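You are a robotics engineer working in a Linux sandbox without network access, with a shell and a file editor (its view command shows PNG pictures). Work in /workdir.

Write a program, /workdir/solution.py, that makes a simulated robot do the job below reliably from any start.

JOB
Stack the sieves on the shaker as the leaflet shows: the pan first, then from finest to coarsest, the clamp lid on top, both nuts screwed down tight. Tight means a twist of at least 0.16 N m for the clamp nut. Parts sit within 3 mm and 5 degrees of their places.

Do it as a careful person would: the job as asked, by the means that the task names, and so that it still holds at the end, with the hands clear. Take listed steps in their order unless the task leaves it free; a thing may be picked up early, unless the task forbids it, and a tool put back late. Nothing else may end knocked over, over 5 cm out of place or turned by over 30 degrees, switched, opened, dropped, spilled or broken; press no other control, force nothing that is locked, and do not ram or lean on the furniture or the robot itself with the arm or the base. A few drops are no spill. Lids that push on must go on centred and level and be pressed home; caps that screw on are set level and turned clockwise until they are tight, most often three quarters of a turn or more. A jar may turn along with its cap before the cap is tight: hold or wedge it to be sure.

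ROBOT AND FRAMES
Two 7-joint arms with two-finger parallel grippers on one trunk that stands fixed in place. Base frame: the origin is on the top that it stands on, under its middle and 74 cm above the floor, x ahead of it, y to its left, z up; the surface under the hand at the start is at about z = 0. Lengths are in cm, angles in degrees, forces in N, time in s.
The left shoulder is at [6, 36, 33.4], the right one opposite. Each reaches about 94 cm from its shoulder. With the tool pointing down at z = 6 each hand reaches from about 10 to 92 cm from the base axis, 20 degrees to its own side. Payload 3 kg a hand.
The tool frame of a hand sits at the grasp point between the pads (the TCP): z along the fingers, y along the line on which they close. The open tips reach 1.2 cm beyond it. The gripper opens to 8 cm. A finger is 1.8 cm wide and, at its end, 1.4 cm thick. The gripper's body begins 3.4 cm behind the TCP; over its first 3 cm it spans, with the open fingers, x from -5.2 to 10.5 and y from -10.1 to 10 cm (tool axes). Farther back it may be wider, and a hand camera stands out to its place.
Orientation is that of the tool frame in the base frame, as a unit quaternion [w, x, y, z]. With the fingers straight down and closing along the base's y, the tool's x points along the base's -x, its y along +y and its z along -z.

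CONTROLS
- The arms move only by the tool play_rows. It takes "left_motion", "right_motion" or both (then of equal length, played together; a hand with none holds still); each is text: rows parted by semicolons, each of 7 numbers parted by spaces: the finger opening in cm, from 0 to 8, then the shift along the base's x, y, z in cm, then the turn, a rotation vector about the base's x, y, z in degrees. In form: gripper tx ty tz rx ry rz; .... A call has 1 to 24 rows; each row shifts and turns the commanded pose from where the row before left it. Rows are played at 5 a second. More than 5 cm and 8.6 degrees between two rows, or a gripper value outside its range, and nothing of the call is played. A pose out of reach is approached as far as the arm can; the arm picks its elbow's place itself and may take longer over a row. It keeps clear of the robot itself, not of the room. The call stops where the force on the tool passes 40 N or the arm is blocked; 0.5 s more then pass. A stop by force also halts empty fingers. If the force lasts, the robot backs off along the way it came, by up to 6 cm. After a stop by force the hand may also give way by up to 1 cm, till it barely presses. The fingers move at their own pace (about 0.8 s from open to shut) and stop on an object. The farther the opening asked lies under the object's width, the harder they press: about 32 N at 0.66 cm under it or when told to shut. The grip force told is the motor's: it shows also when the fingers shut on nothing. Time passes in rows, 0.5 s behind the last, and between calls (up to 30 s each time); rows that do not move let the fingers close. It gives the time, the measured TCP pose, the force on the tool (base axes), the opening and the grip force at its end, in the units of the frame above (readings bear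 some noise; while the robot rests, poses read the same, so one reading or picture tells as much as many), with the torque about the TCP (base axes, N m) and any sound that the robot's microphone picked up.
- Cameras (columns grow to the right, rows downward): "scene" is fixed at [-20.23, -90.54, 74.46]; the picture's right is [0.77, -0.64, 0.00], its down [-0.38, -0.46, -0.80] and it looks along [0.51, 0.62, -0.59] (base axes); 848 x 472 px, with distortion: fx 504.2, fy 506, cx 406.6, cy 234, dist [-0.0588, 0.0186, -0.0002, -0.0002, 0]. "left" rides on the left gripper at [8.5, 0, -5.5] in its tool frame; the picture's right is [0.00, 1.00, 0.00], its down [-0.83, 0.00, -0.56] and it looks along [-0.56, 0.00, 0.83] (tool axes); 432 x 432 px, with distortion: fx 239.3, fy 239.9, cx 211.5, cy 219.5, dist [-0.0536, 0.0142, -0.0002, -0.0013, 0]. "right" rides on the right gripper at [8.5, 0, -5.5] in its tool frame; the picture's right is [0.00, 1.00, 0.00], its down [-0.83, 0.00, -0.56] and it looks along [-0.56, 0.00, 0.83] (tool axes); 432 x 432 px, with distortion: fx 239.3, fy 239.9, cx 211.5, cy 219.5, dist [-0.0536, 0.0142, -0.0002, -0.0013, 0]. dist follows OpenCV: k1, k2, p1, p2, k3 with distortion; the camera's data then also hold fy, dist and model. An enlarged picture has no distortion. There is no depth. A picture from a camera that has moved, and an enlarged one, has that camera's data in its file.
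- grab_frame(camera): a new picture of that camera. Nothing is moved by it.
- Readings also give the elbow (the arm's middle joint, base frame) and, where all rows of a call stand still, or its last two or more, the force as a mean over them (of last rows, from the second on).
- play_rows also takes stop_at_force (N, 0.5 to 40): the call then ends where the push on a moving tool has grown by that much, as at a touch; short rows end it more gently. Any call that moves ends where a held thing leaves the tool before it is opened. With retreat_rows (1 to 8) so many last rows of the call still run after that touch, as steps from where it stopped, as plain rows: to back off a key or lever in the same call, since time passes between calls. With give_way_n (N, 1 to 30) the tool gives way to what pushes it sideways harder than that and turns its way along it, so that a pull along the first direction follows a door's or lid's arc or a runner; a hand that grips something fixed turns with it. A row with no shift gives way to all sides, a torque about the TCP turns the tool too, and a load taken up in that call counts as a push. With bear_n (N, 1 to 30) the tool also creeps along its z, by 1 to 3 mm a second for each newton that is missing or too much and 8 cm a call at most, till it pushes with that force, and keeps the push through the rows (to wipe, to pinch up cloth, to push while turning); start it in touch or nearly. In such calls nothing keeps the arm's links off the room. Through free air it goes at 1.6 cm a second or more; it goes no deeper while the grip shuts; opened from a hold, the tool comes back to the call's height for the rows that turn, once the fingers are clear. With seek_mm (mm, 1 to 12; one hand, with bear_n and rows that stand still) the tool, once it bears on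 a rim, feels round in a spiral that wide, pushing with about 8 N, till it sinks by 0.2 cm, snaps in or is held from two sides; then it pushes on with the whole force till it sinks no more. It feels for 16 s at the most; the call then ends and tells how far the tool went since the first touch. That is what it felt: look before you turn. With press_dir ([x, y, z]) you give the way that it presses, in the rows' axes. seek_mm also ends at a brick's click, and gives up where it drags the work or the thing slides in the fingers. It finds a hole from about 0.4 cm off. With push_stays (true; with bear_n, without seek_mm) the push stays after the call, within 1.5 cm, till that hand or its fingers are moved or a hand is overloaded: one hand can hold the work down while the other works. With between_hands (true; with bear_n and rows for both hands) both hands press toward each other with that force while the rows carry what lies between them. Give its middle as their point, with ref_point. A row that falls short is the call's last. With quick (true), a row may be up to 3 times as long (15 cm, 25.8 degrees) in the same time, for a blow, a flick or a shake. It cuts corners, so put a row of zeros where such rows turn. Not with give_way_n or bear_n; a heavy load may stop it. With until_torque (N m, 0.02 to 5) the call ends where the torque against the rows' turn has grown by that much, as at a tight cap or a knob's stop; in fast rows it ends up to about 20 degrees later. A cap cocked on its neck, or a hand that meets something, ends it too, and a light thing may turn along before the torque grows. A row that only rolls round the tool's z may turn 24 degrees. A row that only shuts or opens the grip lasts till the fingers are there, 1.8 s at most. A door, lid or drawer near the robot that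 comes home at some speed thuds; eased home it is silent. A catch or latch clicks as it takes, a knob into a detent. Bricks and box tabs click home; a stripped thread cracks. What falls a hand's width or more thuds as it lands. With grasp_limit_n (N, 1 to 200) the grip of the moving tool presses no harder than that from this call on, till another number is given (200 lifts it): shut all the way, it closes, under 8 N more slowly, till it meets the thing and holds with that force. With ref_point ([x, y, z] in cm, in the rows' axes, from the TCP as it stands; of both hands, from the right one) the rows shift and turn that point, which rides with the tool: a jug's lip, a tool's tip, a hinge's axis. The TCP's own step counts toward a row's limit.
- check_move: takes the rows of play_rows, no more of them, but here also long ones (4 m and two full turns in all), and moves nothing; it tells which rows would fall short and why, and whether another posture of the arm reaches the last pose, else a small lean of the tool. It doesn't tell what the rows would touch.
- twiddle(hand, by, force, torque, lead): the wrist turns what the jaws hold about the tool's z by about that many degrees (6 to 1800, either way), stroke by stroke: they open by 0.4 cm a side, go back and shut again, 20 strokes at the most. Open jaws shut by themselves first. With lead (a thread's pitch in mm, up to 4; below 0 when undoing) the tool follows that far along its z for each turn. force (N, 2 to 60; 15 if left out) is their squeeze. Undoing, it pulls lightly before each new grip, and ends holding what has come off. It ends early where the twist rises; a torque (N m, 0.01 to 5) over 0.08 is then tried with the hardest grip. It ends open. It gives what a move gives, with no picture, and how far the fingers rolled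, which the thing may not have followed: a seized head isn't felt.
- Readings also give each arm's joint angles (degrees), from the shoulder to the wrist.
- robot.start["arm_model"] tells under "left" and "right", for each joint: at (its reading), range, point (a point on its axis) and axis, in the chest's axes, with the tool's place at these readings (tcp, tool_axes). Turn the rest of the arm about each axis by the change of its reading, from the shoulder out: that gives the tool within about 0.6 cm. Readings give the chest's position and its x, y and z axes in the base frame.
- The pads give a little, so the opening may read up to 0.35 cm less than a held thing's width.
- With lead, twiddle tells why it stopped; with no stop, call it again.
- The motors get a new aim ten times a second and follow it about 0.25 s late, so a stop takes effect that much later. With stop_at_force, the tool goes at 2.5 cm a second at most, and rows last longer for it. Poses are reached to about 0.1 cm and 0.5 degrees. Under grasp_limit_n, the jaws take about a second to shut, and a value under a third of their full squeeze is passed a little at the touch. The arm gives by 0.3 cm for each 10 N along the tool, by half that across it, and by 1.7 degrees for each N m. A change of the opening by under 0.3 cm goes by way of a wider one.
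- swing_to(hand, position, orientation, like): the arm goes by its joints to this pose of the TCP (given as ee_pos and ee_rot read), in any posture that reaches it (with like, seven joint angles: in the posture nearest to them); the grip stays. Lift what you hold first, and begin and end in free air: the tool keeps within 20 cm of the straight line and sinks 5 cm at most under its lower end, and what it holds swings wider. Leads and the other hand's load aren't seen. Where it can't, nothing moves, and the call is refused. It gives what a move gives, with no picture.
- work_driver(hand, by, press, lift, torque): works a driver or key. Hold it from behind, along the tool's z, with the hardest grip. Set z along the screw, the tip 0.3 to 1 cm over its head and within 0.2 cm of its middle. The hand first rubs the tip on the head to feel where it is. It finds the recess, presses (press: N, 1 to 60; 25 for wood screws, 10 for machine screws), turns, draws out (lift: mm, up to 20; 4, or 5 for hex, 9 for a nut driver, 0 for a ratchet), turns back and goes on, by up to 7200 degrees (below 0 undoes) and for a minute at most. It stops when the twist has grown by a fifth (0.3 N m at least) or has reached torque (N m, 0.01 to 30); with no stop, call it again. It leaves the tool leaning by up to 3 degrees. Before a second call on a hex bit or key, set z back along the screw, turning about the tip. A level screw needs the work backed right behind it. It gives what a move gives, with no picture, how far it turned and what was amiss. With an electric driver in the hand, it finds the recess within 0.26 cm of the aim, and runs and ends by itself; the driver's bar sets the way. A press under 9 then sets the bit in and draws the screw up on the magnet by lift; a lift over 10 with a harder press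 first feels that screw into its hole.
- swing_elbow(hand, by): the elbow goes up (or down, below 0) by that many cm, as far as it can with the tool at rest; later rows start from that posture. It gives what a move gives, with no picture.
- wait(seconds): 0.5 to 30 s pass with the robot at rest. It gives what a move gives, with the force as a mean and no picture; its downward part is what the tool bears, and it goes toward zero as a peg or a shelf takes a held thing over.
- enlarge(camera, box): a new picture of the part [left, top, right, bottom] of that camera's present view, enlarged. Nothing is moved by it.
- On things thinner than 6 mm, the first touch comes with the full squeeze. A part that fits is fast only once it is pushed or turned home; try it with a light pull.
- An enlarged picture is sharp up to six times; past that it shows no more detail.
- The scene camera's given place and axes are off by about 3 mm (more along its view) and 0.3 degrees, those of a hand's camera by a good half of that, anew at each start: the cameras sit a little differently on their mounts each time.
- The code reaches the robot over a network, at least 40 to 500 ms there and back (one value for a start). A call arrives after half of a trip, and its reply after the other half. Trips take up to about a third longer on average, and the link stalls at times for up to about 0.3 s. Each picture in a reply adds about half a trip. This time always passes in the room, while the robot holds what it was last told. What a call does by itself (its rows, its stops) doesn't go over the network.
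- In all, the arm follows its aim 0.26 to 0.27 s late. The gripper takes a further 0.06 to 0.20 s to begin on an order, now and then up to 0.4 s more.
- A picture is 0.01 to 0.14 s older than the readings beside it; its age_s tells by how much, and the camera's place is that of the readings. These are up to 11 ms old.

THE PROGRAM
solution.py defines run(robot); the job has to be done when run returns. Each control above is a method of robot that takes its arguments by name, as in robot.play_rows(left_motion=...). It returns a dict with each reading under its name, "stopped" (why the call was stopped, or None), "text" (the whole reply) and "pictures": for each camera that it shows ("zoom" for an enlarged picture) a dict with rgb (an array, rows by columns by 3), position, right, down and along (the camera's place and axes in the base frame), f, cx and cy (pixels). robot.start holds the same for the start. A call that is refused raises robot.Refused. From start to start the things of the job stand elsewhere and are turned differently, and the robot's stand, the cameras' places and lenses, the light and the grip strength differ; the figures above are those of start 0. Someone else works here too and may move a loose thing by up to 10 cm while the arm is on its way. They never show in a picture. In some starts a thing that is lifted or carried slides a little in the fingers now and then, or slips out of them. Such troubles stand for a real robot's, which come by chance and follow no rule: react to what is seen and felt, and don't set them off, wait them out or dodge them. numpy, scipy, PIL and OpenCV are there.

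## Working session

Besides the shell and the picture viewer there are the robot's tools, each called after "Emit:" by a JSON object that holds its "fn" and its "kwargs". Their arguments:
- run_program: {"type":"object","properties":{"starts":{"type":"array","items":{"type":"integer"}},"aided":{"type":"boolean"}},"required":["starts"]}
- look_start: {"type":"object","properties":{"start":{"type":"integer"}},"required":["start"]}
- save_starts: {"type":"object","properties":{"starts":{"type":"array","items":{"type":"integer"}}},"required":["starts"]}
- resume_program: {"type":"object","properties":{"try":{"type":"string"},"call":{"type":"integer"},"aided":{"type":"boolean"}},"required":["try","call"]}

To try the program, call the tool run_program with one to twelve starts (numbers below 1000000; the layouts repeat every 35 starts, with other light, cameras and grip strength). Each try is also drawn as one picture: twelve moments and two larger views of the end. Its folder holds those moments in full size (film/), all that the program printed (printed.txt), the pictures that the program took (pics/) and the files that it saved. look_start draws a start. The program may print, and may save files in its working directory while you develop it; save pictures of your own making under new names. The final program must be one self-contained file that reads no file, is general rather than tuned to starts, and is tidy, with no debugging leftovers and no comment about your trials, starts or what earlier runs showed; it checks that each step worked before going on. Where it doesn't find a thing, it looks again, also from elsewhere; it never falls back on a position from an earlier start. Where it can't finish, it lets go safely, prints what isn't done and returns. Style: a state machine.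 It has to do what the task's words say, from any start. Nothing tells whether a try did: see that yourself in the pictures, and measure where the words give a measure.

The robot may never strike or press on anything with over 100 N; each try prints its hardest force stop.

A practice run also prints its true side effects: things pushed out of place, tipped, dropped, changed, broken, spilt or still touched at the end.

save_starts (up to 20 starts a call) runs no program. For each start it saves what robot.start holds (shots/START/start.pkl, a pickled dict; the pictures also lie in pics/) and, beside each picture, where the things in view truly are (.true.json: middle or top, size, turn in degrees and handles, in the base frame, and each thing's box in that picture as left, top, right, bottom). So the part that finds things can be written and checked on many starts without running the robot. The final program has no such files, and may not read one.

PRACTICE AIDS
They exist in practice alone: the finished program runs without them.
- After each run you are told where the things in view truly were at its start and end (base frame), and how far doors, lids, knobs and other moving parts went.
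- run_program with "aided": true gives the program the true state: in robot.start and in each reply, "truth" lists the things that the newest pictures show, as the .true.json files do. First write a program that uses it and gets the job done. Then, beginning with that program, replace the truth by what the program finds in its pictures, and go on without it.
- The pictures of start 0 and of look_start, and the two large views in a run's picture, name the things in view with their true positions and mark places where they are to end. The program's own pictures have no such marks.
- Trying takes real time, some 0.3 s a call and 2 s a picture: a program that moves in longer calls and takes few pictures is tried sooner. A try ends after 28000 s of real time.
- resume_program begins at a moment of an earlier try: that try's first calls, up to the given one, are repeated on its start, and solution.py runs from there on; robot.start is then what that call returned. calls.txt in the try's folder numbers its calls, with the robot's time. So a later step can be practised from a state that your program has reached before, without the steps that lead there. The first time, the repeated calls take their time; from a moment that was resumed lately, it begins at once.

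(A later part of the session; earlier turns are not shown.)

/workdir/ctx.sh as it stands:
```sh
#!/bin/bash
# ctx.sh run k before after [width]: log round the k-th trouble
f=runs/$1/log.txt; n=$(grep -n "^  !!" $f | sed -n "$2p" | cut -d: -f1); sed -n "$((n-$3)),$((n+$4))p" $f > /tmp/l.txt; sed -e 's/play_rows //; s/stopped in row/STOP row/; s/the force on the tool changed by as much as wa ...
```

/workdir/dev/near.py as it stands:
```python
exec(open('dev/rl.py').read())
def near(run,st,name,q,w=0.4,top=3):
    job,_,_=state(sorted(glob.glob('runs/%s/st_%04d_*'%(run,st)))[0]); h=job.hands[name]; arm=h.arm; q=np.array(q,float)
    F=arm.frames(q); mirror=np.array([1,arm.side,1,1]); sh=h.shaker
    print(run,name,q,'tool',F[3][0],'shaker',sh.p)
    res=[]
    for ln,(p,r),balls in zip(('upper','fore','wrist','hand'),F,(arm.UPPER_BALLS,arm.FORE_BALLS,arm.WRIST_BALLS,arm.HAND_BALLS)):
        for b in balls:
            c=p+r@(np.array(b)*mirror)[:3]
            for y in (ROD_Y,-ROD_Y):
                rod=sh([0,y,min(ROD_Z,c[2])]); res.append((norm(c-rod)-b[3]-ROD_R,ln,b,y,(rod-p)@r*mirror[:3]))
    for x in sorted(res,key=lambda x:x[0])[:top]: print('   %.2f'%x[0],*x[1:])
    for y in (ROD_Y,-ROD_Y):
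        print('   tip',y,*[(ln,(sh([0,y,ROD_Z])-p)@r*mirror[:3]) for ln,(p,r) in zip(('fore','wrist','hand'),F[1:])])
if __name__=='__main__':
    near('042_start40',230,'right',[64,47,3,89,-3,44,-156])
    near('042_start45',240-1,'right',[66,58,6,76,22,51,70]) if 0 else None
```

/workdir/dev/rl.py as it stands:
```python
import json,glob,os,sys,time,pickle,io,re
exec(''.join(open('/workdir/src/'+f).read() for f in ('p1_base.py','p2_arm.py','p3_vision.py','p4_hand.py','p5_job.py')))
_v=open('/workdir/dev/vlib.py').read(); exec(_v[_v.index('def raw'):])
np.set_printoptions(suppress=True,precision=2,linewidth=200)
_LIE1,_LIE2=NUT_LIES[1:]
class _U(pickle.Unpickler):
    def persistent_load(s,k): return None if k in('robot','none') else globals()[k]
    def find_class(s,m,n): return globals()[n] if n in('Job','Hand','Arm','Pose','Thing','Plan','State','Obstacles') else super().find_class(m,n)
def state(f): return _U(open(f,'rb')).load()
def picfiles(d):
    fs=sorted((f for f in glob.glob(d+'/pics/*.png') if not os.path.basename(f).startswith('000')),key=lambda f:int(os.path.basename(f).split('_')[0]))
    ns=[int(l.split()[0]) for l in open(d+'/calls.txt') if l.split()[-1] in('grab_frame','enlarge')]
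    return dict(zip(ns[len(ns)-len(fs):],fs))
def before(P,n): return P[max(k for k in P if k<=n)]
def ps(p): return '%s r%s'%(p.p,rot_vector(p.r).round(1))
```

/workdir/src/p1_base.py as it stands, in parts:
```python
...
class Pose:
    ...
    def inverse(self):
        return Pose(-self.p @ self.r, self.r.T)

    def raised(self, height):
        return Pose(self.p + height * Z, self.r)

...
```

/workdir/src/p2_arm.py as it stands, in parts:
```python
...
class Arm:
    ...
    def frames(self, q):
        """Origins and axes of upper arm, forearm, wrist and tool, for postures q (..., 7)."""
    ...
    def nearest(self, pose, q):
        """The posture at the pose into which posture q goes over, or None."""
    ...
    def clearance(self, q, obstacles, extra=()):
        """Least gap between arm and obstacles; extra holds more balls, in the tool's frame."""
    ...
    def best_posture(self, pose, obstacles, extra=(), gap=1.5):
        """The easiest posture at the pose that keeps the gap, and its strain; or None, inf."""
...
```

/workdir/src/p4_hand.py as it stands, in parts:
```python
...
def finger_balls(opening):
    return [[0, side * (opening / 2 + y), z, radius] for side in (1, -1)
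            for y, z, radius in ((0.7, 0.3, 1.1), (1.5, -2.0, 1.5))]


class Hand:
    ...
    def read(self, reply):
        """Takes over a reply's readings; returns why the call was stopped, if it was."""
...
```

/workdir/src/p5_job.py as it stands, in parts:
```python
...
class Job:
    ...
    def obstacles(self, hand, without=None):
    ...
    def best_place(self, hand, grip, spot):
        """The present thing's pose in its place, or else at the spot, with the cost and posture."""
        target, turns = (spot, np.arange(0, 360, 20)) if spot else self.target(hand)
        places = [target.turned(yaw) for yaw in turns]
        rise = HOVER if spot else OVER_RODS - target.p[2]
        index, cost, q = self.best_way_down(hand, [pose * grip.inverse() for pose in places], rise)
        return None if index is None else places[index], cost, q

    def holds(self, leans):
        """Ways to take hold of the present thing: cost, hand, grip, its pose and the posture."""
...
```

```bash
cd /workdir && ./ctx.sh 042_start52 1 16 6 260; ./ctx.sh 041_start30 1 20 6 260; python - <<'E'
exec(open('dev/near.py').read().split("if __name__")[0])
near('042_start52',171,'left',[47,6,9,144,-17,50,-20])
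near('041_start30',176,'left',[55,6,2,147,-22,46,-26])
E
```

```text
 grip [-1.02 5.1 2.35] [-0.49 -2.09 -0.34] w 0.45 score 0
 pick [33.39 46.38 0. ] r[ 0. 0. 30.]
CARRY begins after call 167
 #168 210s swing_to l p[55.09,18.12,34.84] F[0.4,-0.2,-0.8] T[-0.03,0.03,0.04] w0.45 q[19,-5,1,122,0,63,-21] 
 #169 212s swing_to l p[29.84,5.05,29.76] F[-0.2,-0.3,-2.2] T[0.04,0.05,-0.01] w0.45 q[49,-14,8,137,-10,76,-29] 
 fit feel_grip SIEVE [35. 5.2 27.1] moved [-0.05 0.11 -0.19] tilt 0.2 yaw -90 q 0.65
 grip [-0.99 5.06 2.56] [ 0.11 -0.15 -0.05] w 0.45 score 0
SEAT begins after call 171
 #172 214s l p[30.01,4.84,29.57] F[0.8,-0.7,-1.4] T[0.02,0.05,-0.01] w0.45 q[49,-13,8,137,-10,75,-29]   err [ 0.02 -0.08 -0.02] [-0.12 0.11 0.05]
 #173 222s l {'F': 8} p[29.97,5.03,13.29] F[-0.6,0.0,-0.3] T[0.03,0.06,0.04] w0.45 q[47,4,9,145,-17,51,-21]   err [-0.02 0.11 -0.03] [ 0.14 -0.3 0.05]
 fit feel_grip SIEVE [35.06 5.12 10.62] moved [0. 0. 0.] tilt 0.3 yaw -90 q 0.68
 grip [-0.99 5.06 2.56] [ 0.11 -0.15 -0.05] w 0.45 score 0
 #176 224s l p[29.96,4.87,12.48] F[-2.6,2.8,0.1] T[-0.4,-0.25,-0.05] w0.45 q[47,6,9,144,-17,50,-20] ['STOP row 3 : the force on the tool passed its limit at 40 N (the readings are from after the stop); the commanded pose is now the measured one']  err [-0.02 -
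 !! seat Trouble('the left hand did not get through: the force on the tool passed its limit at 40 N (the readings are from after the stop)')
RECOVER begins after call 176
 #178 234s l {'F': 15} p[29.94,4.83,30.93] F[-0.1,0.6,-2.1] T[0.0,0.1,0.01] w0.45 q[47,-14,10,136,-10,77,-30]   err [-0.02 -0.02 0.06] [0. 0. 0.]
CARRY begins after call 178
 #179 236s swing_to l p[41.95,6.86,34.62] F[0.5,-0.2,-1.2] T[-0.03,0.02,0.01] w0.45 q[31,-18,4,137,14,56,5] 
 #180 238s swing_to l p[55.67,21.1,42.08] F[-0.4,0.9,-1.6] T[-0.01,-0.07,0.03] w0.45 q[18,-22,-4,139,37,35,40] 


 #174 248s swing_to l p[29.89,5.83,29.78] F[-0.4,0.4,-1.6] T[0.04,0.07,-0.02] w0.35 q[57,-16,1,140,-15,74,-35] 
 fit feel_grip SIEVE [34.82 5.15 27.07] moved [-0. 0.01 0.01] tilt 0.2 yaw -100 q 0.73
 grip [-0.91 5.04 2.6 ] [-0.42 -0.12 -0.03] w 0.35 score 0
SEAT begins after call 176
 #177 251s l p[29.94,5.7,29.68] F[1.1,1.0,-1.6] T[0.01,0.05,0.01] w0.35 q[57,-16,1,140,-15,74,-36]   err [-0.04 0.03 0.03] [ 0.04 -0.17 -0.3 ]
 #178 259s l {'F': 8} p[30.05,5.63,13.29] F[0.3,-0.2,-0.7] T[0.03,0.07,-0.01] w0.35 q[55,3,2,147,-20,49,-28]   err [ 0.07 -0.04 -0.05] [ 0.05 -0.08 0.05]
 fit feel_grip SIEVE [34.92 4.96 10.52] moved [-0. 0.01 0. ] tilt 0.3 yaw -100 q 0.71
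 grip [-0.9 5.04 2.61] [-0.37 0.09 -0.01] w 0.35 score 0
 #181 262s l p[29.95,5.73,12.17] F[0.0,-0.6,-2.1] T[-0.01,0.07,0.02] w0.35 q[55,4,2,147,-20,46,-28]   err [-0.06 0.04 0.02] [-0.3 0.28 0.07]
 #182 263s l p[30.0,5.67,12.09] F[0.3,0.2,-0.7] T[0.08,0.08,0.0] w0.35 q[55,5,2,147,-21,46,-27]   err [ 0.01 -0.03 -0.07] [ 0.14 -0.21 0.13]
 #183 264s l {'F': 5} p[29.97,5.72,11.29] F[-0.3,0.1,-2.1] T[0.02,0.05,-0.02] w0.35 q[55,6,2,147,-21,45,-26]   err [-0.04 0.03 -0.01] [ 0.02 -0.09 0.16]
 fit feel_grip SIEVE [34.87 4.87 8.61] moved [ 0.02 -0.17 0.07] tilt 2.3 yaw -100 q 0.59
 grip [-1.03 5.09 2.48] [-0.49 -2.2 -0.03] w 0.35 score 0
 #186 268s l p[29.92,5.83,11.33] F[1.3,0.2,-1.2] T[0.02,0.19,0.02] w0.35 q[55,6,2,147,-22,46,-26] ['STOP row 1 : the force on the tool passed its limit at 40 N (the readings are from after the stop); the commanded pose is now the measured one']  err [-0.05 0.1
 !! seat Trouble('the left hand did not get through: the force on the tool passed its limit at 40 N (the readings are from after the stop)')
RECOVER begins after call 186
 #188 278s l {'F': 15} p[29.92,5.84,30.83] F[0.0,0.7,-1.5] T[0.01,0.07,0.02] w0.33 q[55,-16,4,138,-14,76,-36]   err [ 0.05 -0.02 -0.04] [0.09 0.07 0.02]
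CARRY begins after call 188
 #189 280s swing_to l p[40.35,23.55,40.01] F[0.9,-0.3,-0.8] T[-0.01,0.05,0.0] w0.33 q[20,-35,0,142,0,73,-27] 
 #190 282s swing_to l p[38.24,26.8,24.21] F[-1.2,-0.5,-1.1] T[-0.07,0.01,0.02] w0.33 q[13,-24,0,156,7,60,-6] 

042_start52 left [ 47.   6.   9. 144. -17.  50. -20.] tool [30.28  4.8  12.58] shaker [35.06  5.03  0.05]
   0.91 wrist [-8.8, 0, 7, 4.7] -8.85 [-13.94  -3.12   6.92]
   1.33 hand [0, -6.4, -12.5, 2.6] -8.85 [ -3.76  -4.69 -13.78]
   1.81 wrist [-8.8, 0, 3.5, 4.7] -8.85 [-13.94  -3.12   6.92]
   tip 8.85 ('fore', array([11.29, -8.94,  7.65])) ('wrist', array([ 1.4 , -8.94, 13.57])) ('hand', array([12.64, -4.91, -7.13]))
   tip -8.85 ('fore', array([-3.66, -3.12, 15.12])) ('wrist', array([-13.94,  -3.12,   6.92])) ('hand', array([ -3.76,  -4.69, -13.78]))
041_start30 left [ 55.   6.   2. 147. -22.  46. -26.] tool [29.63  5.51 11.36] shaker [34.88  4.97  0.02]
   0.42 hand [0, -6.4, -12.5, 2.6] -8.85 [ -3.11  -6.93 -13.83]
   1.55 hand [-1.2, np.float64(-6.0), -8.2, 2.1] -8.85 [-4.82 -6.94 -9.75]
   1.70 hand [-1.2, np.float64(-8.4), -8.2, 2.1] -8.85 [-4.82 -6.94 -9.74]
   tip 8.85 ('fore', array([10.21, -9.03,  7.63])) ('wrist', array([ 1.6 , -9.03, 12.64])) ('hand', array([13.31, -3.56, -8.06]))
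   tip -8.85 ('fore', array([-5.66, -5.04, 14.39])) ('wrist', array([-14.28,  -5.04,   5.92])) ('hand', array([ -2.72,  -6.93, -14.78]))
```

```bash
cd /workdir && grep -n "plan \|!!\|shaker" runs/042_start37/log.txt | cut -c1-330 | head -24; grep -n "refused" runs/042_start37/log.txt | cut -c1-330 | head -5; ./ctx.sh 042_start37 2 14 3 330
```

```text
23:  shaker [35.26  5.22  0.  ] r[ 0.   0.  -0.1] leaflet [57.   5.2  0. ] r[0. 0. 0.] [('pan', array([20.33, 41.8 ,  0.  ])), ('pan', array([15.55, 22.35,  0.  ])), ('pan', array([ 32.6 , -12.49,   0.  ])), ('lid', array([45.01, 26.05,  0.  ])), ('nut', array([46.14, -2.86,  0.  ])), ('pan', array([ 47.4 , -20.38,   0.  ])), ('
60:  plan pan left grip [0.   5.12 2.9 ] pick [ 32.2  -12.86   0.  ] r[  0.   0. -75.] [ 67.  19.  -0. 128.   0.  32.  -8.] place [34.99  5.01  5.32] r[ -0.  -0. -80.] [ 56. -24.  -2. 149.  -1.  55. -26.] 4.3s
134:  plan sieve with wires 1.6 mm apart left grip [ 0.   -5.12  2.9 ] pick [19.88 41.9   0.  ] r[  -0.   -0. -135.] [ 55. -11. -52. 166. 156. -22.  70.] place [34.99  5.01  8.32] r[  -0.1   -0.  -100. ] [ 48. -12.  -5. 137.  -1.  55. -56.] 1.2s
150:  !! approach Trouble('the left hand did not get through: it fell short')
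178:  shaker [35.26  5.22  0.  ] r[ 0.   0.  -0.1] leaflet [57.   5.2  0. ] r[0. 0. 0.] [('pan', array([19.87, 42.03,  0.  ])), ('pan', array([14.89, 22.38,  0.  ])), ('pan', array([ 47.43, -20.63,   0.  ])), ('lid', array([44.83, 26.03,  0.  ])), ('nut', array([45.96, -3.19,  0.  ])), ('pan', array([ 27.38, -37.82,   0.  ])), (
198:  plan sieve with wires 1.6 mm apart left grip [ 0.   -5.12  2.9 ] pick [19.87 42.03  0.  ] r[  -0.   -0. -135.] [ 55. -11. -52. 167. 156. -22.  70.] place [34.99  5.01  8.32] r[  -0.1   -0.  -100. ] [ 48. -12.  -5. 137.  -1.  55. -56.] 1.1s
222:  !! approach Trouble('the left hand did not get through: it fell short')
248:  shaker [35.26  5.22  0.  ] r[ 0.   0.  -0.1] leaflet [57.   5.2  0. ] r[0. 0. 0.] [('pan', array([19.9 , 42.06,  0.  ])), ('pan', array([14.91, 22.4 ,  0.  ])), ('pan', array([ 47.48, -20.64,   0.  ])), ('lid', array([44.88, 26.06,  0.  ])), ('nut', array([46.02, -3.2 ,  0.  ])), ('pan', array([ 27.35, -37.81,   0.  ])), (
268:  plan sieve with wires 1.6 mm apart left grip [ 0.   -5.12  2.9 ] pick [19.93 41.88  0.  ] r[  -0.   -0. -120.] [ -80.  -11.   60.  165. -155.  -23.   16.] place [34.99  5.01  8.32] r[  -0.1   -0.  -100. ] [ 48. -12.  -5. 137.  -1.  55. -56.] 2.0s
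276:  !! approach Trouble('the left hand did not get through: it fell short')
301:  shaker [35.26  5.22  0.  ] r[ 0.   0.  -0.1] leaflet [57.   5.2  0. ] r[0. 0. 0.] [('pan', array([19.87, 42.06,  0.  ])), ('pan', array([14.89, 22.39,  0.  ])), ('pan', array([ 47.45, -20.64,   0.  ])), ('lid', array([44.86, 26.06,  0.  ])), ('nut', array([46.04, -3.17,  0.  ])), ('pan', array([ 27.35, -37.81,   0.  ])), (
320:  plan sieve with wires 1.6 mm apart left grip [ 0.   -5.12  2.9 ] pick [19.82 41.93  0.  ] r[  0.   0. -15.] [  34.  -11.  -60.  165.  155.  -22. -197.] place [34.99  5.01  8.32] r[  -0.1   -0.  -100. ] [ 48. -12.  -5. 137.  -1.  55. -56.] 1.2s
336:  !! approach Trouble('the left hand did not get through: it fell short')
364:  shaker [35.26  5.22  0.  ] r[ 0.   0.  -0.1] leaflet [57.   5.2  0. ] r[0. 0. 0.] [('pan', array([19.9 , 42.04,  0.  ])), ('pan', array([14.92, 22.39,  0.  ])), ('pan', array([ 47.45, -20.63,   0.  ])), ('lid', array([44.86, 26.04,  0.  ])), ('nut', array([46.01, -3.18,  0.  ])), ('pan', array([ 27.33, -37.82,   0.  ])), (
384:  plan sieve with wires 1.6 mm apart left grip [ 0.   -5.12  2.9 ] pick [19.89 41.89  0.  ] r[  -0.   -0. -135.] [ 55. -11. -52. 166. 156. -22.  70.] place [34.99  5.01  8.32] r[  -0.1   -0.  -100. ] [ 48. -12.  -5. 137.  -1.  55. -56.] 1.7s
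400:  !! approach Trouble('the left hand did not get through: it fell short')
426:  shaker [35.26  5.22  0.  ] r[ 0.   0.  -0.1] leaflet [57.   5.2  0. ] r[0. 0. 0.] [('pan', array([19.85, 42.08,  0.  ])), ('pan', array([14.87, 22.41,  0.  ])), ('pan', array([ 47.45, -20.61,   0.  ])), ('lid', array([44.85, 26.08,  0.  ])), ('nut', array([45.97, -3.17,  0.  ])), ('pan', array([ 27.34, -37.78,   0.  ])), (
445:  plan sieve with wires 1.6 mm apart left grip [ 0.   -5.12  2.9 ] pick [19.89 41.9   0.  ] r[  -0.   -0. -135.] [ 55. -11. -52. 166. 156. -22.  70.] place [34.99  5.01  8.32] r[  -0.1   -0.  -100. ] [ 48. -12.  -5. 137.  -1.  55. -56.] 1.2s
461:  !! approach Trouble('the left hand did not get through: it fell short')
486:  shaker [35.26  5.22  0.  ] r[ 0.   0.  -0.1] leaflet [57.   5.2  0. ] r[0. 0. 0.] [('pan', array([19.9 , 42.05,  0.  ])), ('pan', array([14.92, 22.39,  0.  ])), ('pan', array([ 47.47, -20.66,   0.  ])), ('lid', array([44.88, 26.04,  0.  ])), ('nut', array([46.01, -3.2 ,  0.  ])), ('pan', array([ 27.37, -37.8 ,   0.  ])), (
503:  plan sieve with wires 1.6 mm apart left grip [ 0.   -5.12  2.9 ] pick [19.9  42.05  0.  ] r[  -0.   -0. -135.] [ 55. -11. -53. 166. 156. -22.  70.] place [34.99  5.01  8.32] r[  -0.1   -0.  -100. ] [ 48. -12.  -5. 137.  -1.  55. -56.] 1.1s
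527:  !! approach Trouble('the left hand did not get through: it fell short')
554:  shaker [35.26  5.22  0.  ] r[ 0.   0.  -0.1] leaflet [57.   5.2  0. ] r[0. 0. 0.] [('pan', array([19.88, 42.02,  0.  ])), ('pan', array([14.89, 22.36,  0.  ])), ('pan', array([ 47.45, -20.65,   0.  ])), ('lid', array([44.84, 26.03,  0.  ])), ('nut', array([45.99, -3.2 ,  0.  ])), ('pan', array([ 27.34, -37.83,   0.  ])), (
573:  plan sieve with wires 1.6 mm apart left grip [ 0.   -5.12  2.9 ] pick [19.86 41.9   0.  ] r[  -0.   -0. -135.] [ 54. -11. -52. 167. 156. -22.  70.] place [34.99  5.01  8.32] r[  -0.1   -0.  -100. ] [ 48. -12.  -5. 137.  -1.  55. -56.] 1.4s
138:   refused swing_to [23.5 38.3 11.9] [ 55. -11. -52. 166. 156. -22.  70.] it found no way there; nothing moved
141:   refused swing_to [23.5 38.3 11.9] [ 55. -11. -52. 166. 156. -22.  70.] it found no way there; nothing moved
144:   refused swing_to [23.5 38.3 11.9] [ 55. -11. -52. 166. 156. -22.  70.] it found no way there; nothing moved
204:   refused swing_to [51.7 23.2 74.7] [ 21. -23. -21. 103.  63.  81.  28.] it found no way there; nothing moved
210:   refused swing_to [23.5 38.4 11.9] [ 55. -11. -52. 167. 156. -22.  70.] it found no way there; nothing moved

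 #239 318s swing_to l p[63.75,28.74,57.48] F[-0.5,0.9,0.0] T[-0.06,0.01,-0.02] w8.0 q[33,-19,-32,124,94,46,41] ['head pan,tilt: [6.3,64.2]']
 #240 321s swing_to l p[55.53,36.35,27.58] F[0.3,0.4,0.5] T[0.0,0.02,0.02] w8.0 q[42,-15,-40,145,124,12,57] ['head pan,tilt: [6.3,64.2]']
 refused swing_to [23.5 38.4 11.9] [ 55. -11. -52. 167. 156. -22. 70.] it found no way there; nothing moved
 #241 322s swing_to l p[46.63,37.98,19.44] F[-0.3,0.0,0.3] T[0.0,0.03,0.04] w8.0 q[42,-13,-41,153,135,2,62] ['head pan,tilt: [6.3,64.2]']
 #242 323s swing_to l p[35.54,38.62,13.98] F[-0.6,-0.8,0.8] T[0.01,-0.02,-0.02] w8.0 q[50,-13,-45,161,138,-10,75] ['head pan,tilt: [6.3,64.2]']
 refused swing_to [23.5 38.4 11.9] [ 55. -11. -52. 167. 156. -22. 70.] it found no way there; nothing moved
 #243 324s swing_to l p[31.61,38.91,12.94] F[-0.2,-0.1,0.2] T[0.0,0.0,-0.01] w8.0 q[52,-13,-48,163,141,-15,77] ['head pan,tilt: [6.3,64.2]']
 #244 325s swing_to l p[27.62,38.86,12.19] F[0.0,0.6,0.5] T[0.02,0.0,0.02] w8.0 q[54,-12,-51,165,148,-18,74] ['head pan,tilt: [6.3,64.2]']
 refused swing_to [23.5 38.4 11.9] [ 55. -11. -52. 167. 156. -22. 70.] it found no way there; nothing moved
 #245 328s l {'F': 15} p[23.43,38.36,11.84] F[0.3,0.5,0.1] T[0.02,0.02,-0.03] w8.0 q[50,-10,-50,166,160,-21,64] ['head pan,tilt: [6.3,64.2]']  err [-0.1 -0.03 -0.03] [-0.51 -0.08 -0.04]
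 fit aim SIEVE [19.87 42.03 0. ] moved [0. 0. 0.] tilt 0.0 yaw -135 q 0.88
 #248 331s l {'F': 8} p[23.44,38.35,11.84] F[-1.0,-0.2,-0.1] T[0.0,0.0,-0.02] w3.04 q[50,-10,-50,166,160,-21,64] ["left hand out of reach,approached as far as the arm can: row 1 (row 1: the arm would meet the robot's body; short by 1.8 cm and 0.0 degrees)",'head pan,tilt: [6.3,64.2]']  err [-0.09 -0.04 5.45] [-0.47 -0.21 -0.06]
 !! approach Trouble('the left hand did not get through: it fell short')
 pick [19.87 42.03 0. ] r[ -0. -0. -135.]
RECOVER begins after call 248
 #250 334s l {'F': 15} p[23.43,38.36,13.08] F[0.2,0.1,1.2] T[-0.02,0.03,0.02] w3.04 q[46,-14,-45,166,158,-24,67] ['head pan,tilt: [6.3,64.2]']
```

```bash
cd /workdir && grep -h "^  plan " runs/04[012]_*/log.txt | python -c "
import sys,re,numpy as np
Q=[]
for l in sys.stdin:
    m=re.findall(r'\[([^\]]*)\]',l); qs=[np.array(x.split(),float) for x in m if len(x.split())==7]
    Q.append((l.split('grip')[0].strip(),qs))
seen=set()
for n,qs in Q:
    for q in qs:
        if (abs(q[4])>90 or q[3]>158) and tuple(q) not in seen: seen.add(tuple(q)); print(n,q.astype(int).tolist())
print(len(Q))
"; grep -h "refused" runs/041_start25/log.txt runs/042_start47/log.txt | cut -c1-300 | head -8
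```

```text
plan nut right [114, 29, -77, 158, 137, 11, -92]
plan nut right [-21, -1, 34, 162, 2, 19, -149]
plan sieve with wires 1.6 mm apart left [-58, -14, 4, 171, -19, 42, -23]
plan sieve with wires 5.8 mm apart left [-6, -15, 0, 171, -19, 43, -20]
plan sieve with wires 1.6 mm apart left [-71, -12, -8, 168, -20, 44, -17]
plan sieve with wires 11.1 mm apart right [16, -7, -1, 162, -16, 45, -17]
plan lid left [-15, -5, 4, 161, 45, 33, 49]
plan sieve with wires 1.6 mm apart left [-54, -7, -8, 163, -18, 45, -17]
plan sieve with wires 11.4 mm apart right [21, -1, 10, 159, 0, 22, 61]
plan sieve with wires 1.6 mm apart left [-122, 12, 93, 159, 151, -25, 88]
plan lid left [-8, -5, -7, 163, -2, 22, -89]
plan nut right [-28, 23, 100, 167, 156, 19, -20]
plan sieve with wires 1.6 mm apart left [-17, -12, 5, 169, 26, 42, 25]
plan nut right [-86, 15, 76, 156, 145, -25, -107]
plan nut right [114, 27, -96, 165, 59, 32, 70]
plan sieve with wires 1.6 mm apart left [-153, 11, 90, 158, 152, -25, -188]
plan sieve with wires 5.7 mm apart left [88, 11, -95, 159, -153, -24, 58]
plan sieve with wires 5.7 mm apart left [77, 11, -92, 158, -152, -25, 94]
plan sieve with wires 5.7 mm apart left [-14, -9, 4, 165, -20, 43, -23]
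plan lid left [-2, -4, -6, 161, -1, 23, -89]
plan sieve with wires 1.6 mm apart left [36, 12, -90, 158, -151, -25, 10]
plan sieve with wires 3.1 mm apart right [-10, -1, 33, 159, 1, 22, -113]
plan lid left [-17, -4, 9, 162, 2, 22, 97]
plan sieve with wires 1.6 mm apart left [-35, -13, 7, 170, 19, 44, 16]
plan sieve with wires 1.6 mm apart left [-5, -8, -1, 164, 20, 43, 22]
plan sieve with wires 1.6 mm apart left [-45, -6, 5, 161, -19, 43, -23]
plan nut right [146, 16, -94, 162, 41, 25, -44]
plan sieve with wires 1.6 mm apart left [-49, -2, 9, 161, 1, 22, -101]
plan sieve with wires 5.8 mm apart left [81, 12, -90, 158, -152, -25, 55]
plan sieve with wires 1.6 mm apart left [-37, -4, -8, 163, -2, 21, -89]
plan sieve with wires 5.7 mm apart left [-4, -8, 4, 165, -23, 42, -26]
plan lid left [-23, -5, 7, 163, 2, 22, -119]
plan sieve with wires 11.0 mm apart right [-13, -12, -5, 168, -18, 44, -17]
plan nut right [-103, 25, 94, 164, -56, 31, 19]
plan nut right [-51, 1, 27, 159, -2, 20, 10]
plan sieve with wires 10.3 mm apart right [-55, -13, -3, 170, -23, 42, -23]
plan nut right [23, -41, -1, 162, 0, 58, -77]
plan sieve with wires 1.6 mm apart left [55, -11, -52, 166, 156, -22, 70]
plan sieve with wires 1.6 mm apart left [55, -11, -52, 167, 156, -22, 70]
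plan sieve with wires 1.6 mm apart left [-80, -11, 60, 165, -155, -23, 16]
plan sieve with wires 1.6 mm apart left [34, -11, -60, 165, 155, -22, -197]
plan sieve with wires 1.6 mm apart left [55, -11, -53, 166, 156, -22, 70]
plan sieve with wires 1.6 mm apart left [54, -11, -52, 167, 156, -22, 70]
plan sieve with wires 1.6 mm apart left [-24, -13, -5, 170, -24, 42, -23]
plan lid left [7, -4, -12, 161, -2, 23, 82]
plan nut left [30, -36, 1, 159, 0, 56, -50]
plan nut right [6, -1, -26, 162, -2, 19, -143]
plan sieve with wires 1.6 mm apart left [-57, -5, 4, 159, -4, 47, -5]
plan nut left [31, -36, -1, 159, 0, 56, -71]
plan sieve with wires 1.6 mm apart left [-74, -4, 12, 159, -8, 47, -11]
plan sieve with wires 3.0 mm apart right [22, -6, -9, 161, -17, 45, -17]
plan sieve with wires 5.6 mm apart left [-23, -13, -4, 169, -15, 45, -14]
plan nut right [151, 28, -96, 165, 60, 33, 25]
plan nut right [158, 39, -96, 168, 71, 42, -164]
plan sieve with wires 3.0 mm apart right [6, -16, -18, 172, -28, 45, -17]
plan sieve with wires 11.2 mm apart right [-68, -14, -4, 171, -15, 45, -14]
plan nut right [-11, -1, -3, 161, 0, 19, 40]
plan nut right [23, -41, 0, 163, 0, 58, -77]
plan sieve with wires 1.6 mm apart left [-24, -4, -1, 159, -12, 46, -14]
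plan sieve with wires 5.7 mm apart left [77, 11, -91, 158, -152, -25, 25]
plan nut right [-42, 0, 58, 160, 0, 20, 61]
plan sieve with wires 1.6 mm apart left [73, 11, -100, 160, -153, -24, 52]
plan sieve with wires 11.2 mm apart right [-87, 12, 91, 158, 151, -25, -59]
plan sieve with wires 1.6 mm apart left [-9, -4, -5, 159, 8, 47, 10]
plan sieve with wires 1.6 mm apart left [8, -6, 8, 161, -22, 42, -26]
plan sieve with wires 11.4 mm apart right [-13, -6, 11, 161, -15, 44, -20]
plan sieve with wires 5.8 mm apart left [-12, -7, -4, 162, -16, 45, -17]
plan nut right [135, 13, -95, 162, 34, 23, -185]
plan sieve with wires 1.6 mm apart left [37, 11, -95, 159, -153, -24, 52]
plan sieve with wires 5.7 mm apart left [22, -14, -8, 171, -26, 42, -23]
plan sieve with wires 11.1 mm apart right [-51, -20, 42, 172, 41, 48, 13]
plan lid left [2, -4, -6, 161, -1, 23, 88]
plan nut right [25, -2, 9, 163, 1, 19, -149]
270
   refused swing_to [40.5 59.5 15. ] [-90.   3.  65. 149. 124.  -2.  46.] it found no way there; nothing moved
   refused swing_to [12.3 -7.7  8. ] [-28.   8. 100. 167. 156.  19. -20.] it found no way there; nothing moved
   refused swing_to [12.3 -7.7  8. ] [-28.   8. 100. 167. 156.  19. -20.] it found no way there; nothing moved
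   refused swing_to [12.3 -7.7  8. ] [-28.   8. 100. 167. 156.  19. -20.] it found no way there; nothing moved
   refused swing_to [ 6.8 -4.7 10.9] [-28.  23. 100. 167. 156.  19. -20.] it found no way there; nothing moved
   refused swing_to [10.9 -6.2  9.6] [-42.  11. 116. 168. 154.  20. -15.] it found no way there; nothing moved
   refused swing_to [11.9 -7.2  8.7] [-47.   7. 121. 168. 153.  21. -13.] it found no way there; nothing moved
   refused swing_to [11.4 -6.6  9.2] [-44.   9. 118. 168. 153.  20. -14.] it found no way there; nothing moved
```

```bash
cd /workdir && cat > /tmp/own.py <<'E'
exec(open('dev/rl.py').read())
job,_,_=state(sorted(glob.glob('runs/042_start37/st_*choose*'))[0])
def own(name,q,top=2):
    arm=job.hands[name].arm; q=np.array(q,float); F=arm.frames(q); mirror=np.array([1,arm.side,1,1]); res=[]
    for ln,(p,r),balls in zip(('fore','wrist','hand'),F[1:],(arm.FORE_BALLS[2:],arm.WRIST_BALLS,arm.HAND_BALLS)):
        for b in balls:
            c=p+r@(np.array(b)*mirror)[:3]; o=c-arm.shoulder
            res.append((np.hypot(np.hypot(o[0],o[1]),max(o[2],0))-b[3],ln,np.array(b,float),o))
    return sorted(res,key=lambda x:x[0])[:top]
rows=[]
for f in glob.glob('runs/0[1-4]*/log.txt'):
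    for l in open(f):
        m=re.match(r'\s+#(\d+) \d+s (\w+) (\w) .* q(\[[-\d, ]+\]) ?(.*)',l)
        if m:
            q=eval(m.group(4))
            if q[3]<150: continue
            name='left' if m.group(3)=='l' else 'right'
            o=own(name,q,1)[0]; rows.append((o[0],f[5:-8],m.group(1),name,q,o[1],o[2],o[3],'BODY' if 'meet the robot' in l else ''))
rows.sort(key=lambda r:r[0]); seen=set(); n=0
for r in rows:
    k=(r[1],r[3],r[5],r[8],round(r[0]))
    if k in seen: continue
    seen.add(k); n+=1
    if n<28 or r[8]: print('%.1f'%r[0],*r[1:])
E
python /tmp/own.py | cut -c1-200
```

```text
9.2 027_start2 105 left [-118, 20, 108, 166, 136, -28, -28] hand [-1.2 -8.4 -8.2  2.1] [ 10.07   5.17 -13.11] 
9.6 027_start2 98 left [-73, 11, 63, 165, 135, -14, -26] hand [-1.2 -8.4 -8.2  2.1] [ 10.32   5.42 -18.05] 
10.1 042_start37 366 left [37, -11, -63, 165, 155, -22, -197] hand [ 1.2  8.4 -8.2  2.1] [ 11.8    2.93 -13.49] BODY
10.1 042_start47 172 left [-32, 15, -5, 164, -129, -2, 17] hand [-1.2  8.4 -8.2  2.1] [ 11.79   3.04 -22.26] 
10.1 027_start12 176 left [-34, 16, -4, 164, -127, -1, 14] hand [-1.2  8.4 -8.2  2.1] [ 11.72   3.3  -22.67] 
10.2 042_start37 363 left [35, -11, -61, 165, 154, -22, -196] hand [ 1.2  8.4 -8.2  2.1] [ 11.85   3.23 -13.47] 
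10.4 037_start28 638 right [144, 16, -127, 170, 160, 10, -141] wrist [-8.8  0.  -3.5  4.7] [15.07  0.63 -1.2 ] 
10.4 037_start28 642 right [144, 16, -127, 170, 160, 10, -141] wrist [-8.8  0.  -3.5  4.7] [15.07  0.63 -1.2 ] BODY
10.4 038_start28 690 right [143, 16, -127, 170, 160, 10, -142] wrist [-8.8  0.  -3.5  4.7] [15.08  0.37 -1.2 ] 
10.4 038_start28 694 right [143, 16, -127, 170, 160, 10, -142] wrist [-8.8  0.  -3.5  4.7] [15.08  0.37 -1.2 ] BODY
10.5 037_start28 644 right [154, 20, -133, 171, 152, 7, -129] wrist [-8.8  0.  -3.5  4.7] [15.17  0.76  0.66] 
10.6 038_start28 696 right [154, 20, -133, 171, 151, 7, -129] wrist [-8.8  0.  -3.5  4.7] [15.28  0.67  0.72] 
10.6 042_start37 251 left [47, -13, -45, 167, 158, -24, 67] hand [-1.2  8.4 -8.2  2.1] [ 10.38   7.38 -12.41] 
10.7 042_start37 618 left [52, -8, -51, 166, 161, -21, 64] hand [-1.2  8.4 -8.2  2.1] [ 10.49   7.39 -13.59] BODY
10.7 039_start28 1735 right [28, 4, -14, 166, -38, 72, -8] hand [ 0.   8.4 -5.3  2.1] [ 12.72   1.79 -19.79] 
10.8 027_start12 179 left [69, 8, -96, 160, -157, -22, 57] hand [-1.2  8.4 -8.2  2.1] [ 12.41   3.38 -13.83] 
10.9 042_start47 169 left [26, 14, -60, 164, -127, -15, 19] hand [-1.2  8.4 -8.2  2.1] [ 12.55   3.45 -18.64] 
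11.0 029_start28 168 left [-60, 15, -9, 164, -122, -3, 8] hand [-1.2  8.4 -8.2  2.1] [  8.89   9.61 -22.16] 
11.0 041_start29 268 left [-12, 15, -5, 164, -123, -2, 16] hand [ 1.2  8.4 -8.2  2.1] [ 13.11   0.17 -22.3 ] 
11.0 042_start63 161 left [37, 12, -96, 160, -150, -25, 48] hand [-1.2  8.4 -8.2  2.1] [  9.18   9.42 -13.28] 
11.1 029_start15 221 left [-60, 15, -8, 164, -122, -2, 9] hand [-1.2  8.4 -8.2  2.1] [  9.13   9.49 -22.35] 
11.1 029_start28 1006 right [4, -44, 0, 170, -28, 91, -32] hand [ 0.   8.4 -5.3  2.1] [13.24 -0.05 -3.59] 
11.4 029_start16 174 left [-56, 16, 10, 163, 119, -4, -105] hand [ 8.9  0.  -6.2  2.2] [  4.84  12.68 -24.3 ] 
11.5 029_start15 220 left [-60, 16, -7, 163, -122, -3, 10] hand [-1.2  8.4 -8.2  2.1] [  9.76   9.49 -22.42] 
11.5 029_start28 159 left [37, 13, -97, 160, -147, -25, 44] hand [-1.2  8.4 -8.2  2.1] [  9.4    9.85 -13.37] 
11.6 041_start25 488 right [-42, 13, 121, 170, 149, 24, -2] wrist [-8.8  0.  -3.5  4.7] [ 6.64 14.84 -5.59] 
11.6 042_start63 164 left [-7, 14, -57, 163, -127, -15, 20] hand [-1.2  8.4 -8.2  2.1] [  9.65   9.69 -18.74] 
```

```bash
cd /workdir && ls runs/042_start40 runs/042_start45 | grep -E "st_02[1-3]" | tr '\n' ' '; python - <<'E'
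exec(open('dev/near.py').read().split("if __name__")[0])
near('042_start45',227,'right',[66,58,6,76,22,51,70],top=2)
for run,st in (('042_start40',230),('042_start45',227)):
    job,_,_=state(sorted(glob.glob('runs/%s/st_%04d_*'%(run,st)))[0]); p=job.plan; arm=p.hand.arm
    tool=p.pick*p.grip.inverse(); ob=job.obstacles(p.hand,without=job.thing); ex=finger_balls(3)
    q,c=arm.best_posture(tool,ob,ex,0.5); print(run,'top',p.pick_q.round(),'bottom',q.round(),c,arm.clearance(q,ob,ex))
    for h in (0,3,6,9):
        qq=arm.nearest(tool.raised(h),p.pick_q); print('   ',h,qq.round(),arm.clearance(qq,ob,ex).round(2))
    for o in sorted(job.holds((0,22)),key=lambda o:o[0]): print('  hold %.2f'%o[0],o[1].name,o[4].round(),'place %.2f'%job.best_place(o[1],o[2],None)[1])
E
```

```text
st_0213_seat.pkl st_0224_release.pkl st_0227_check.pkl st_0230_approach.pkl st_0230_choose.pkl st_0235_grasp.pkl st_0238_recover.pkl st_0216_release.pkl st_0219_check.pkl st_0222_approach.pkl st_0222_choose.pkl st_0227_grasp.pkl st_0237_recover.pkl st_0239_carry.pkl 042_start45 right [66. 58.  6. 76. 22. 51. 70.] tool [25.33 33.79  2.22] shaker [34.98 14.96 -0.01]
   0.96 wrist [-4.4, 0, 0, 5] 8.85 [-3.18 -5.89 -2.05]
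   1.38 fore [0, 0, 0, 5.2] 8.85 [-3.98 -5.68  0.76]
   tip 8.85 ('fore', array([-4.81, -5.22, -0.14])) ('wrist', array([-2.92, -5.22, -3.82])) ('hand', array([ -2.9 ,  -7.31, -24.52]))
   tip -8.85 ('fore', array([  3.1 , -15.19, -12.44])) ('wrist', array([ 11.62, -15.19,  -5.42])) ('hand', array([ -7.29, -24.38, -26.12]))
042_start40 top [  67.   41.    0.   90.   -0.   49. -158.] bottom [  74.   51.   -9.   88.   10.   42. -164.] 2.38179517025576 0.5273577757882197
    0 [  67.   51.    0.   88.   -0.   41. -158.] -0.38
    3 [  67.   47.    0.   89.   -0.   43. -158.] 0.32
    6 [  67.   44.    0.   90.   -0.   46. -158.] 1.96
    9 [  67.   41.    0.   90.   -0.   49. -158.] 1.96
  hold 3.79 right [67. 41.  0. 90. -0. 49. 22.] place 1.39
  hold 3.79 right [  67.   41.    0.   90.   -0.   49. -158.] place 1.35
  hold 4.14 left [  8. -11.  -5. 167. -15.  45. -14.] place 1.68
  hold 4.66 right [  72.   38.   -6.  106.    2.   15. -173.] place 1.56
  hold 4.78 left [ 122.   25. -110.  165.   60.   54.   19.] place 1.58
  hold 5.12 right [63. 57.  4. 60.  4. 84. 19.] place 1.44
  hold 5.21 left [-112.   34.  104.  170.  -63.   38.  -53.] place 1.32
  hold 5.52 left [-117.   39.  102.  170.  -67.   42. -206.] place 1.72
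042_start45 top [65. 48.  7. 79. 20. 57. 73.] bottom [66. 57.  6. 76. 21. 51. 70.] 2.63082825329597 0.9175109537934265
    0 [66. 57.  6. 76. 21. 51. 70.] 0.92
    3 [67. 54.  5. 78. 23. 53. 70.] 1.17
    6 [63. 51.  9. 79. 18. 54. 73.] 1.56
    9 [65. 48.  7. 79. 20. 57. 73.] 1.46
  hold 5.28 left [ -2. -16. -10. 172. -25.  44. -20.] place 1.64
  hold 5.38 left [-30. -17.  25. 172.  37.  44.  22.] place 1.75
  hold 5.52 right [50. 49. 28. 87.  2. 45. 97.] place 1.43
  hold 5.95 left [  63.   11.  -93.  159. -152.  -25.  -56.] place 1.70
  hold 6.00 left [-105.   12.   94.  159.  150.  -25. -164.] place 1.35
  hold 8.80 right [ 63.  64.  16.  50. -15.  68. -14.] place 1.37
  hold 8.88 right [  59.   66.   25.   49.  -25.   69. -191.] place 1.40
  hold 8.89 right [ 78.  59. -15.  63.  39.  50. 109.] place 1.80
```

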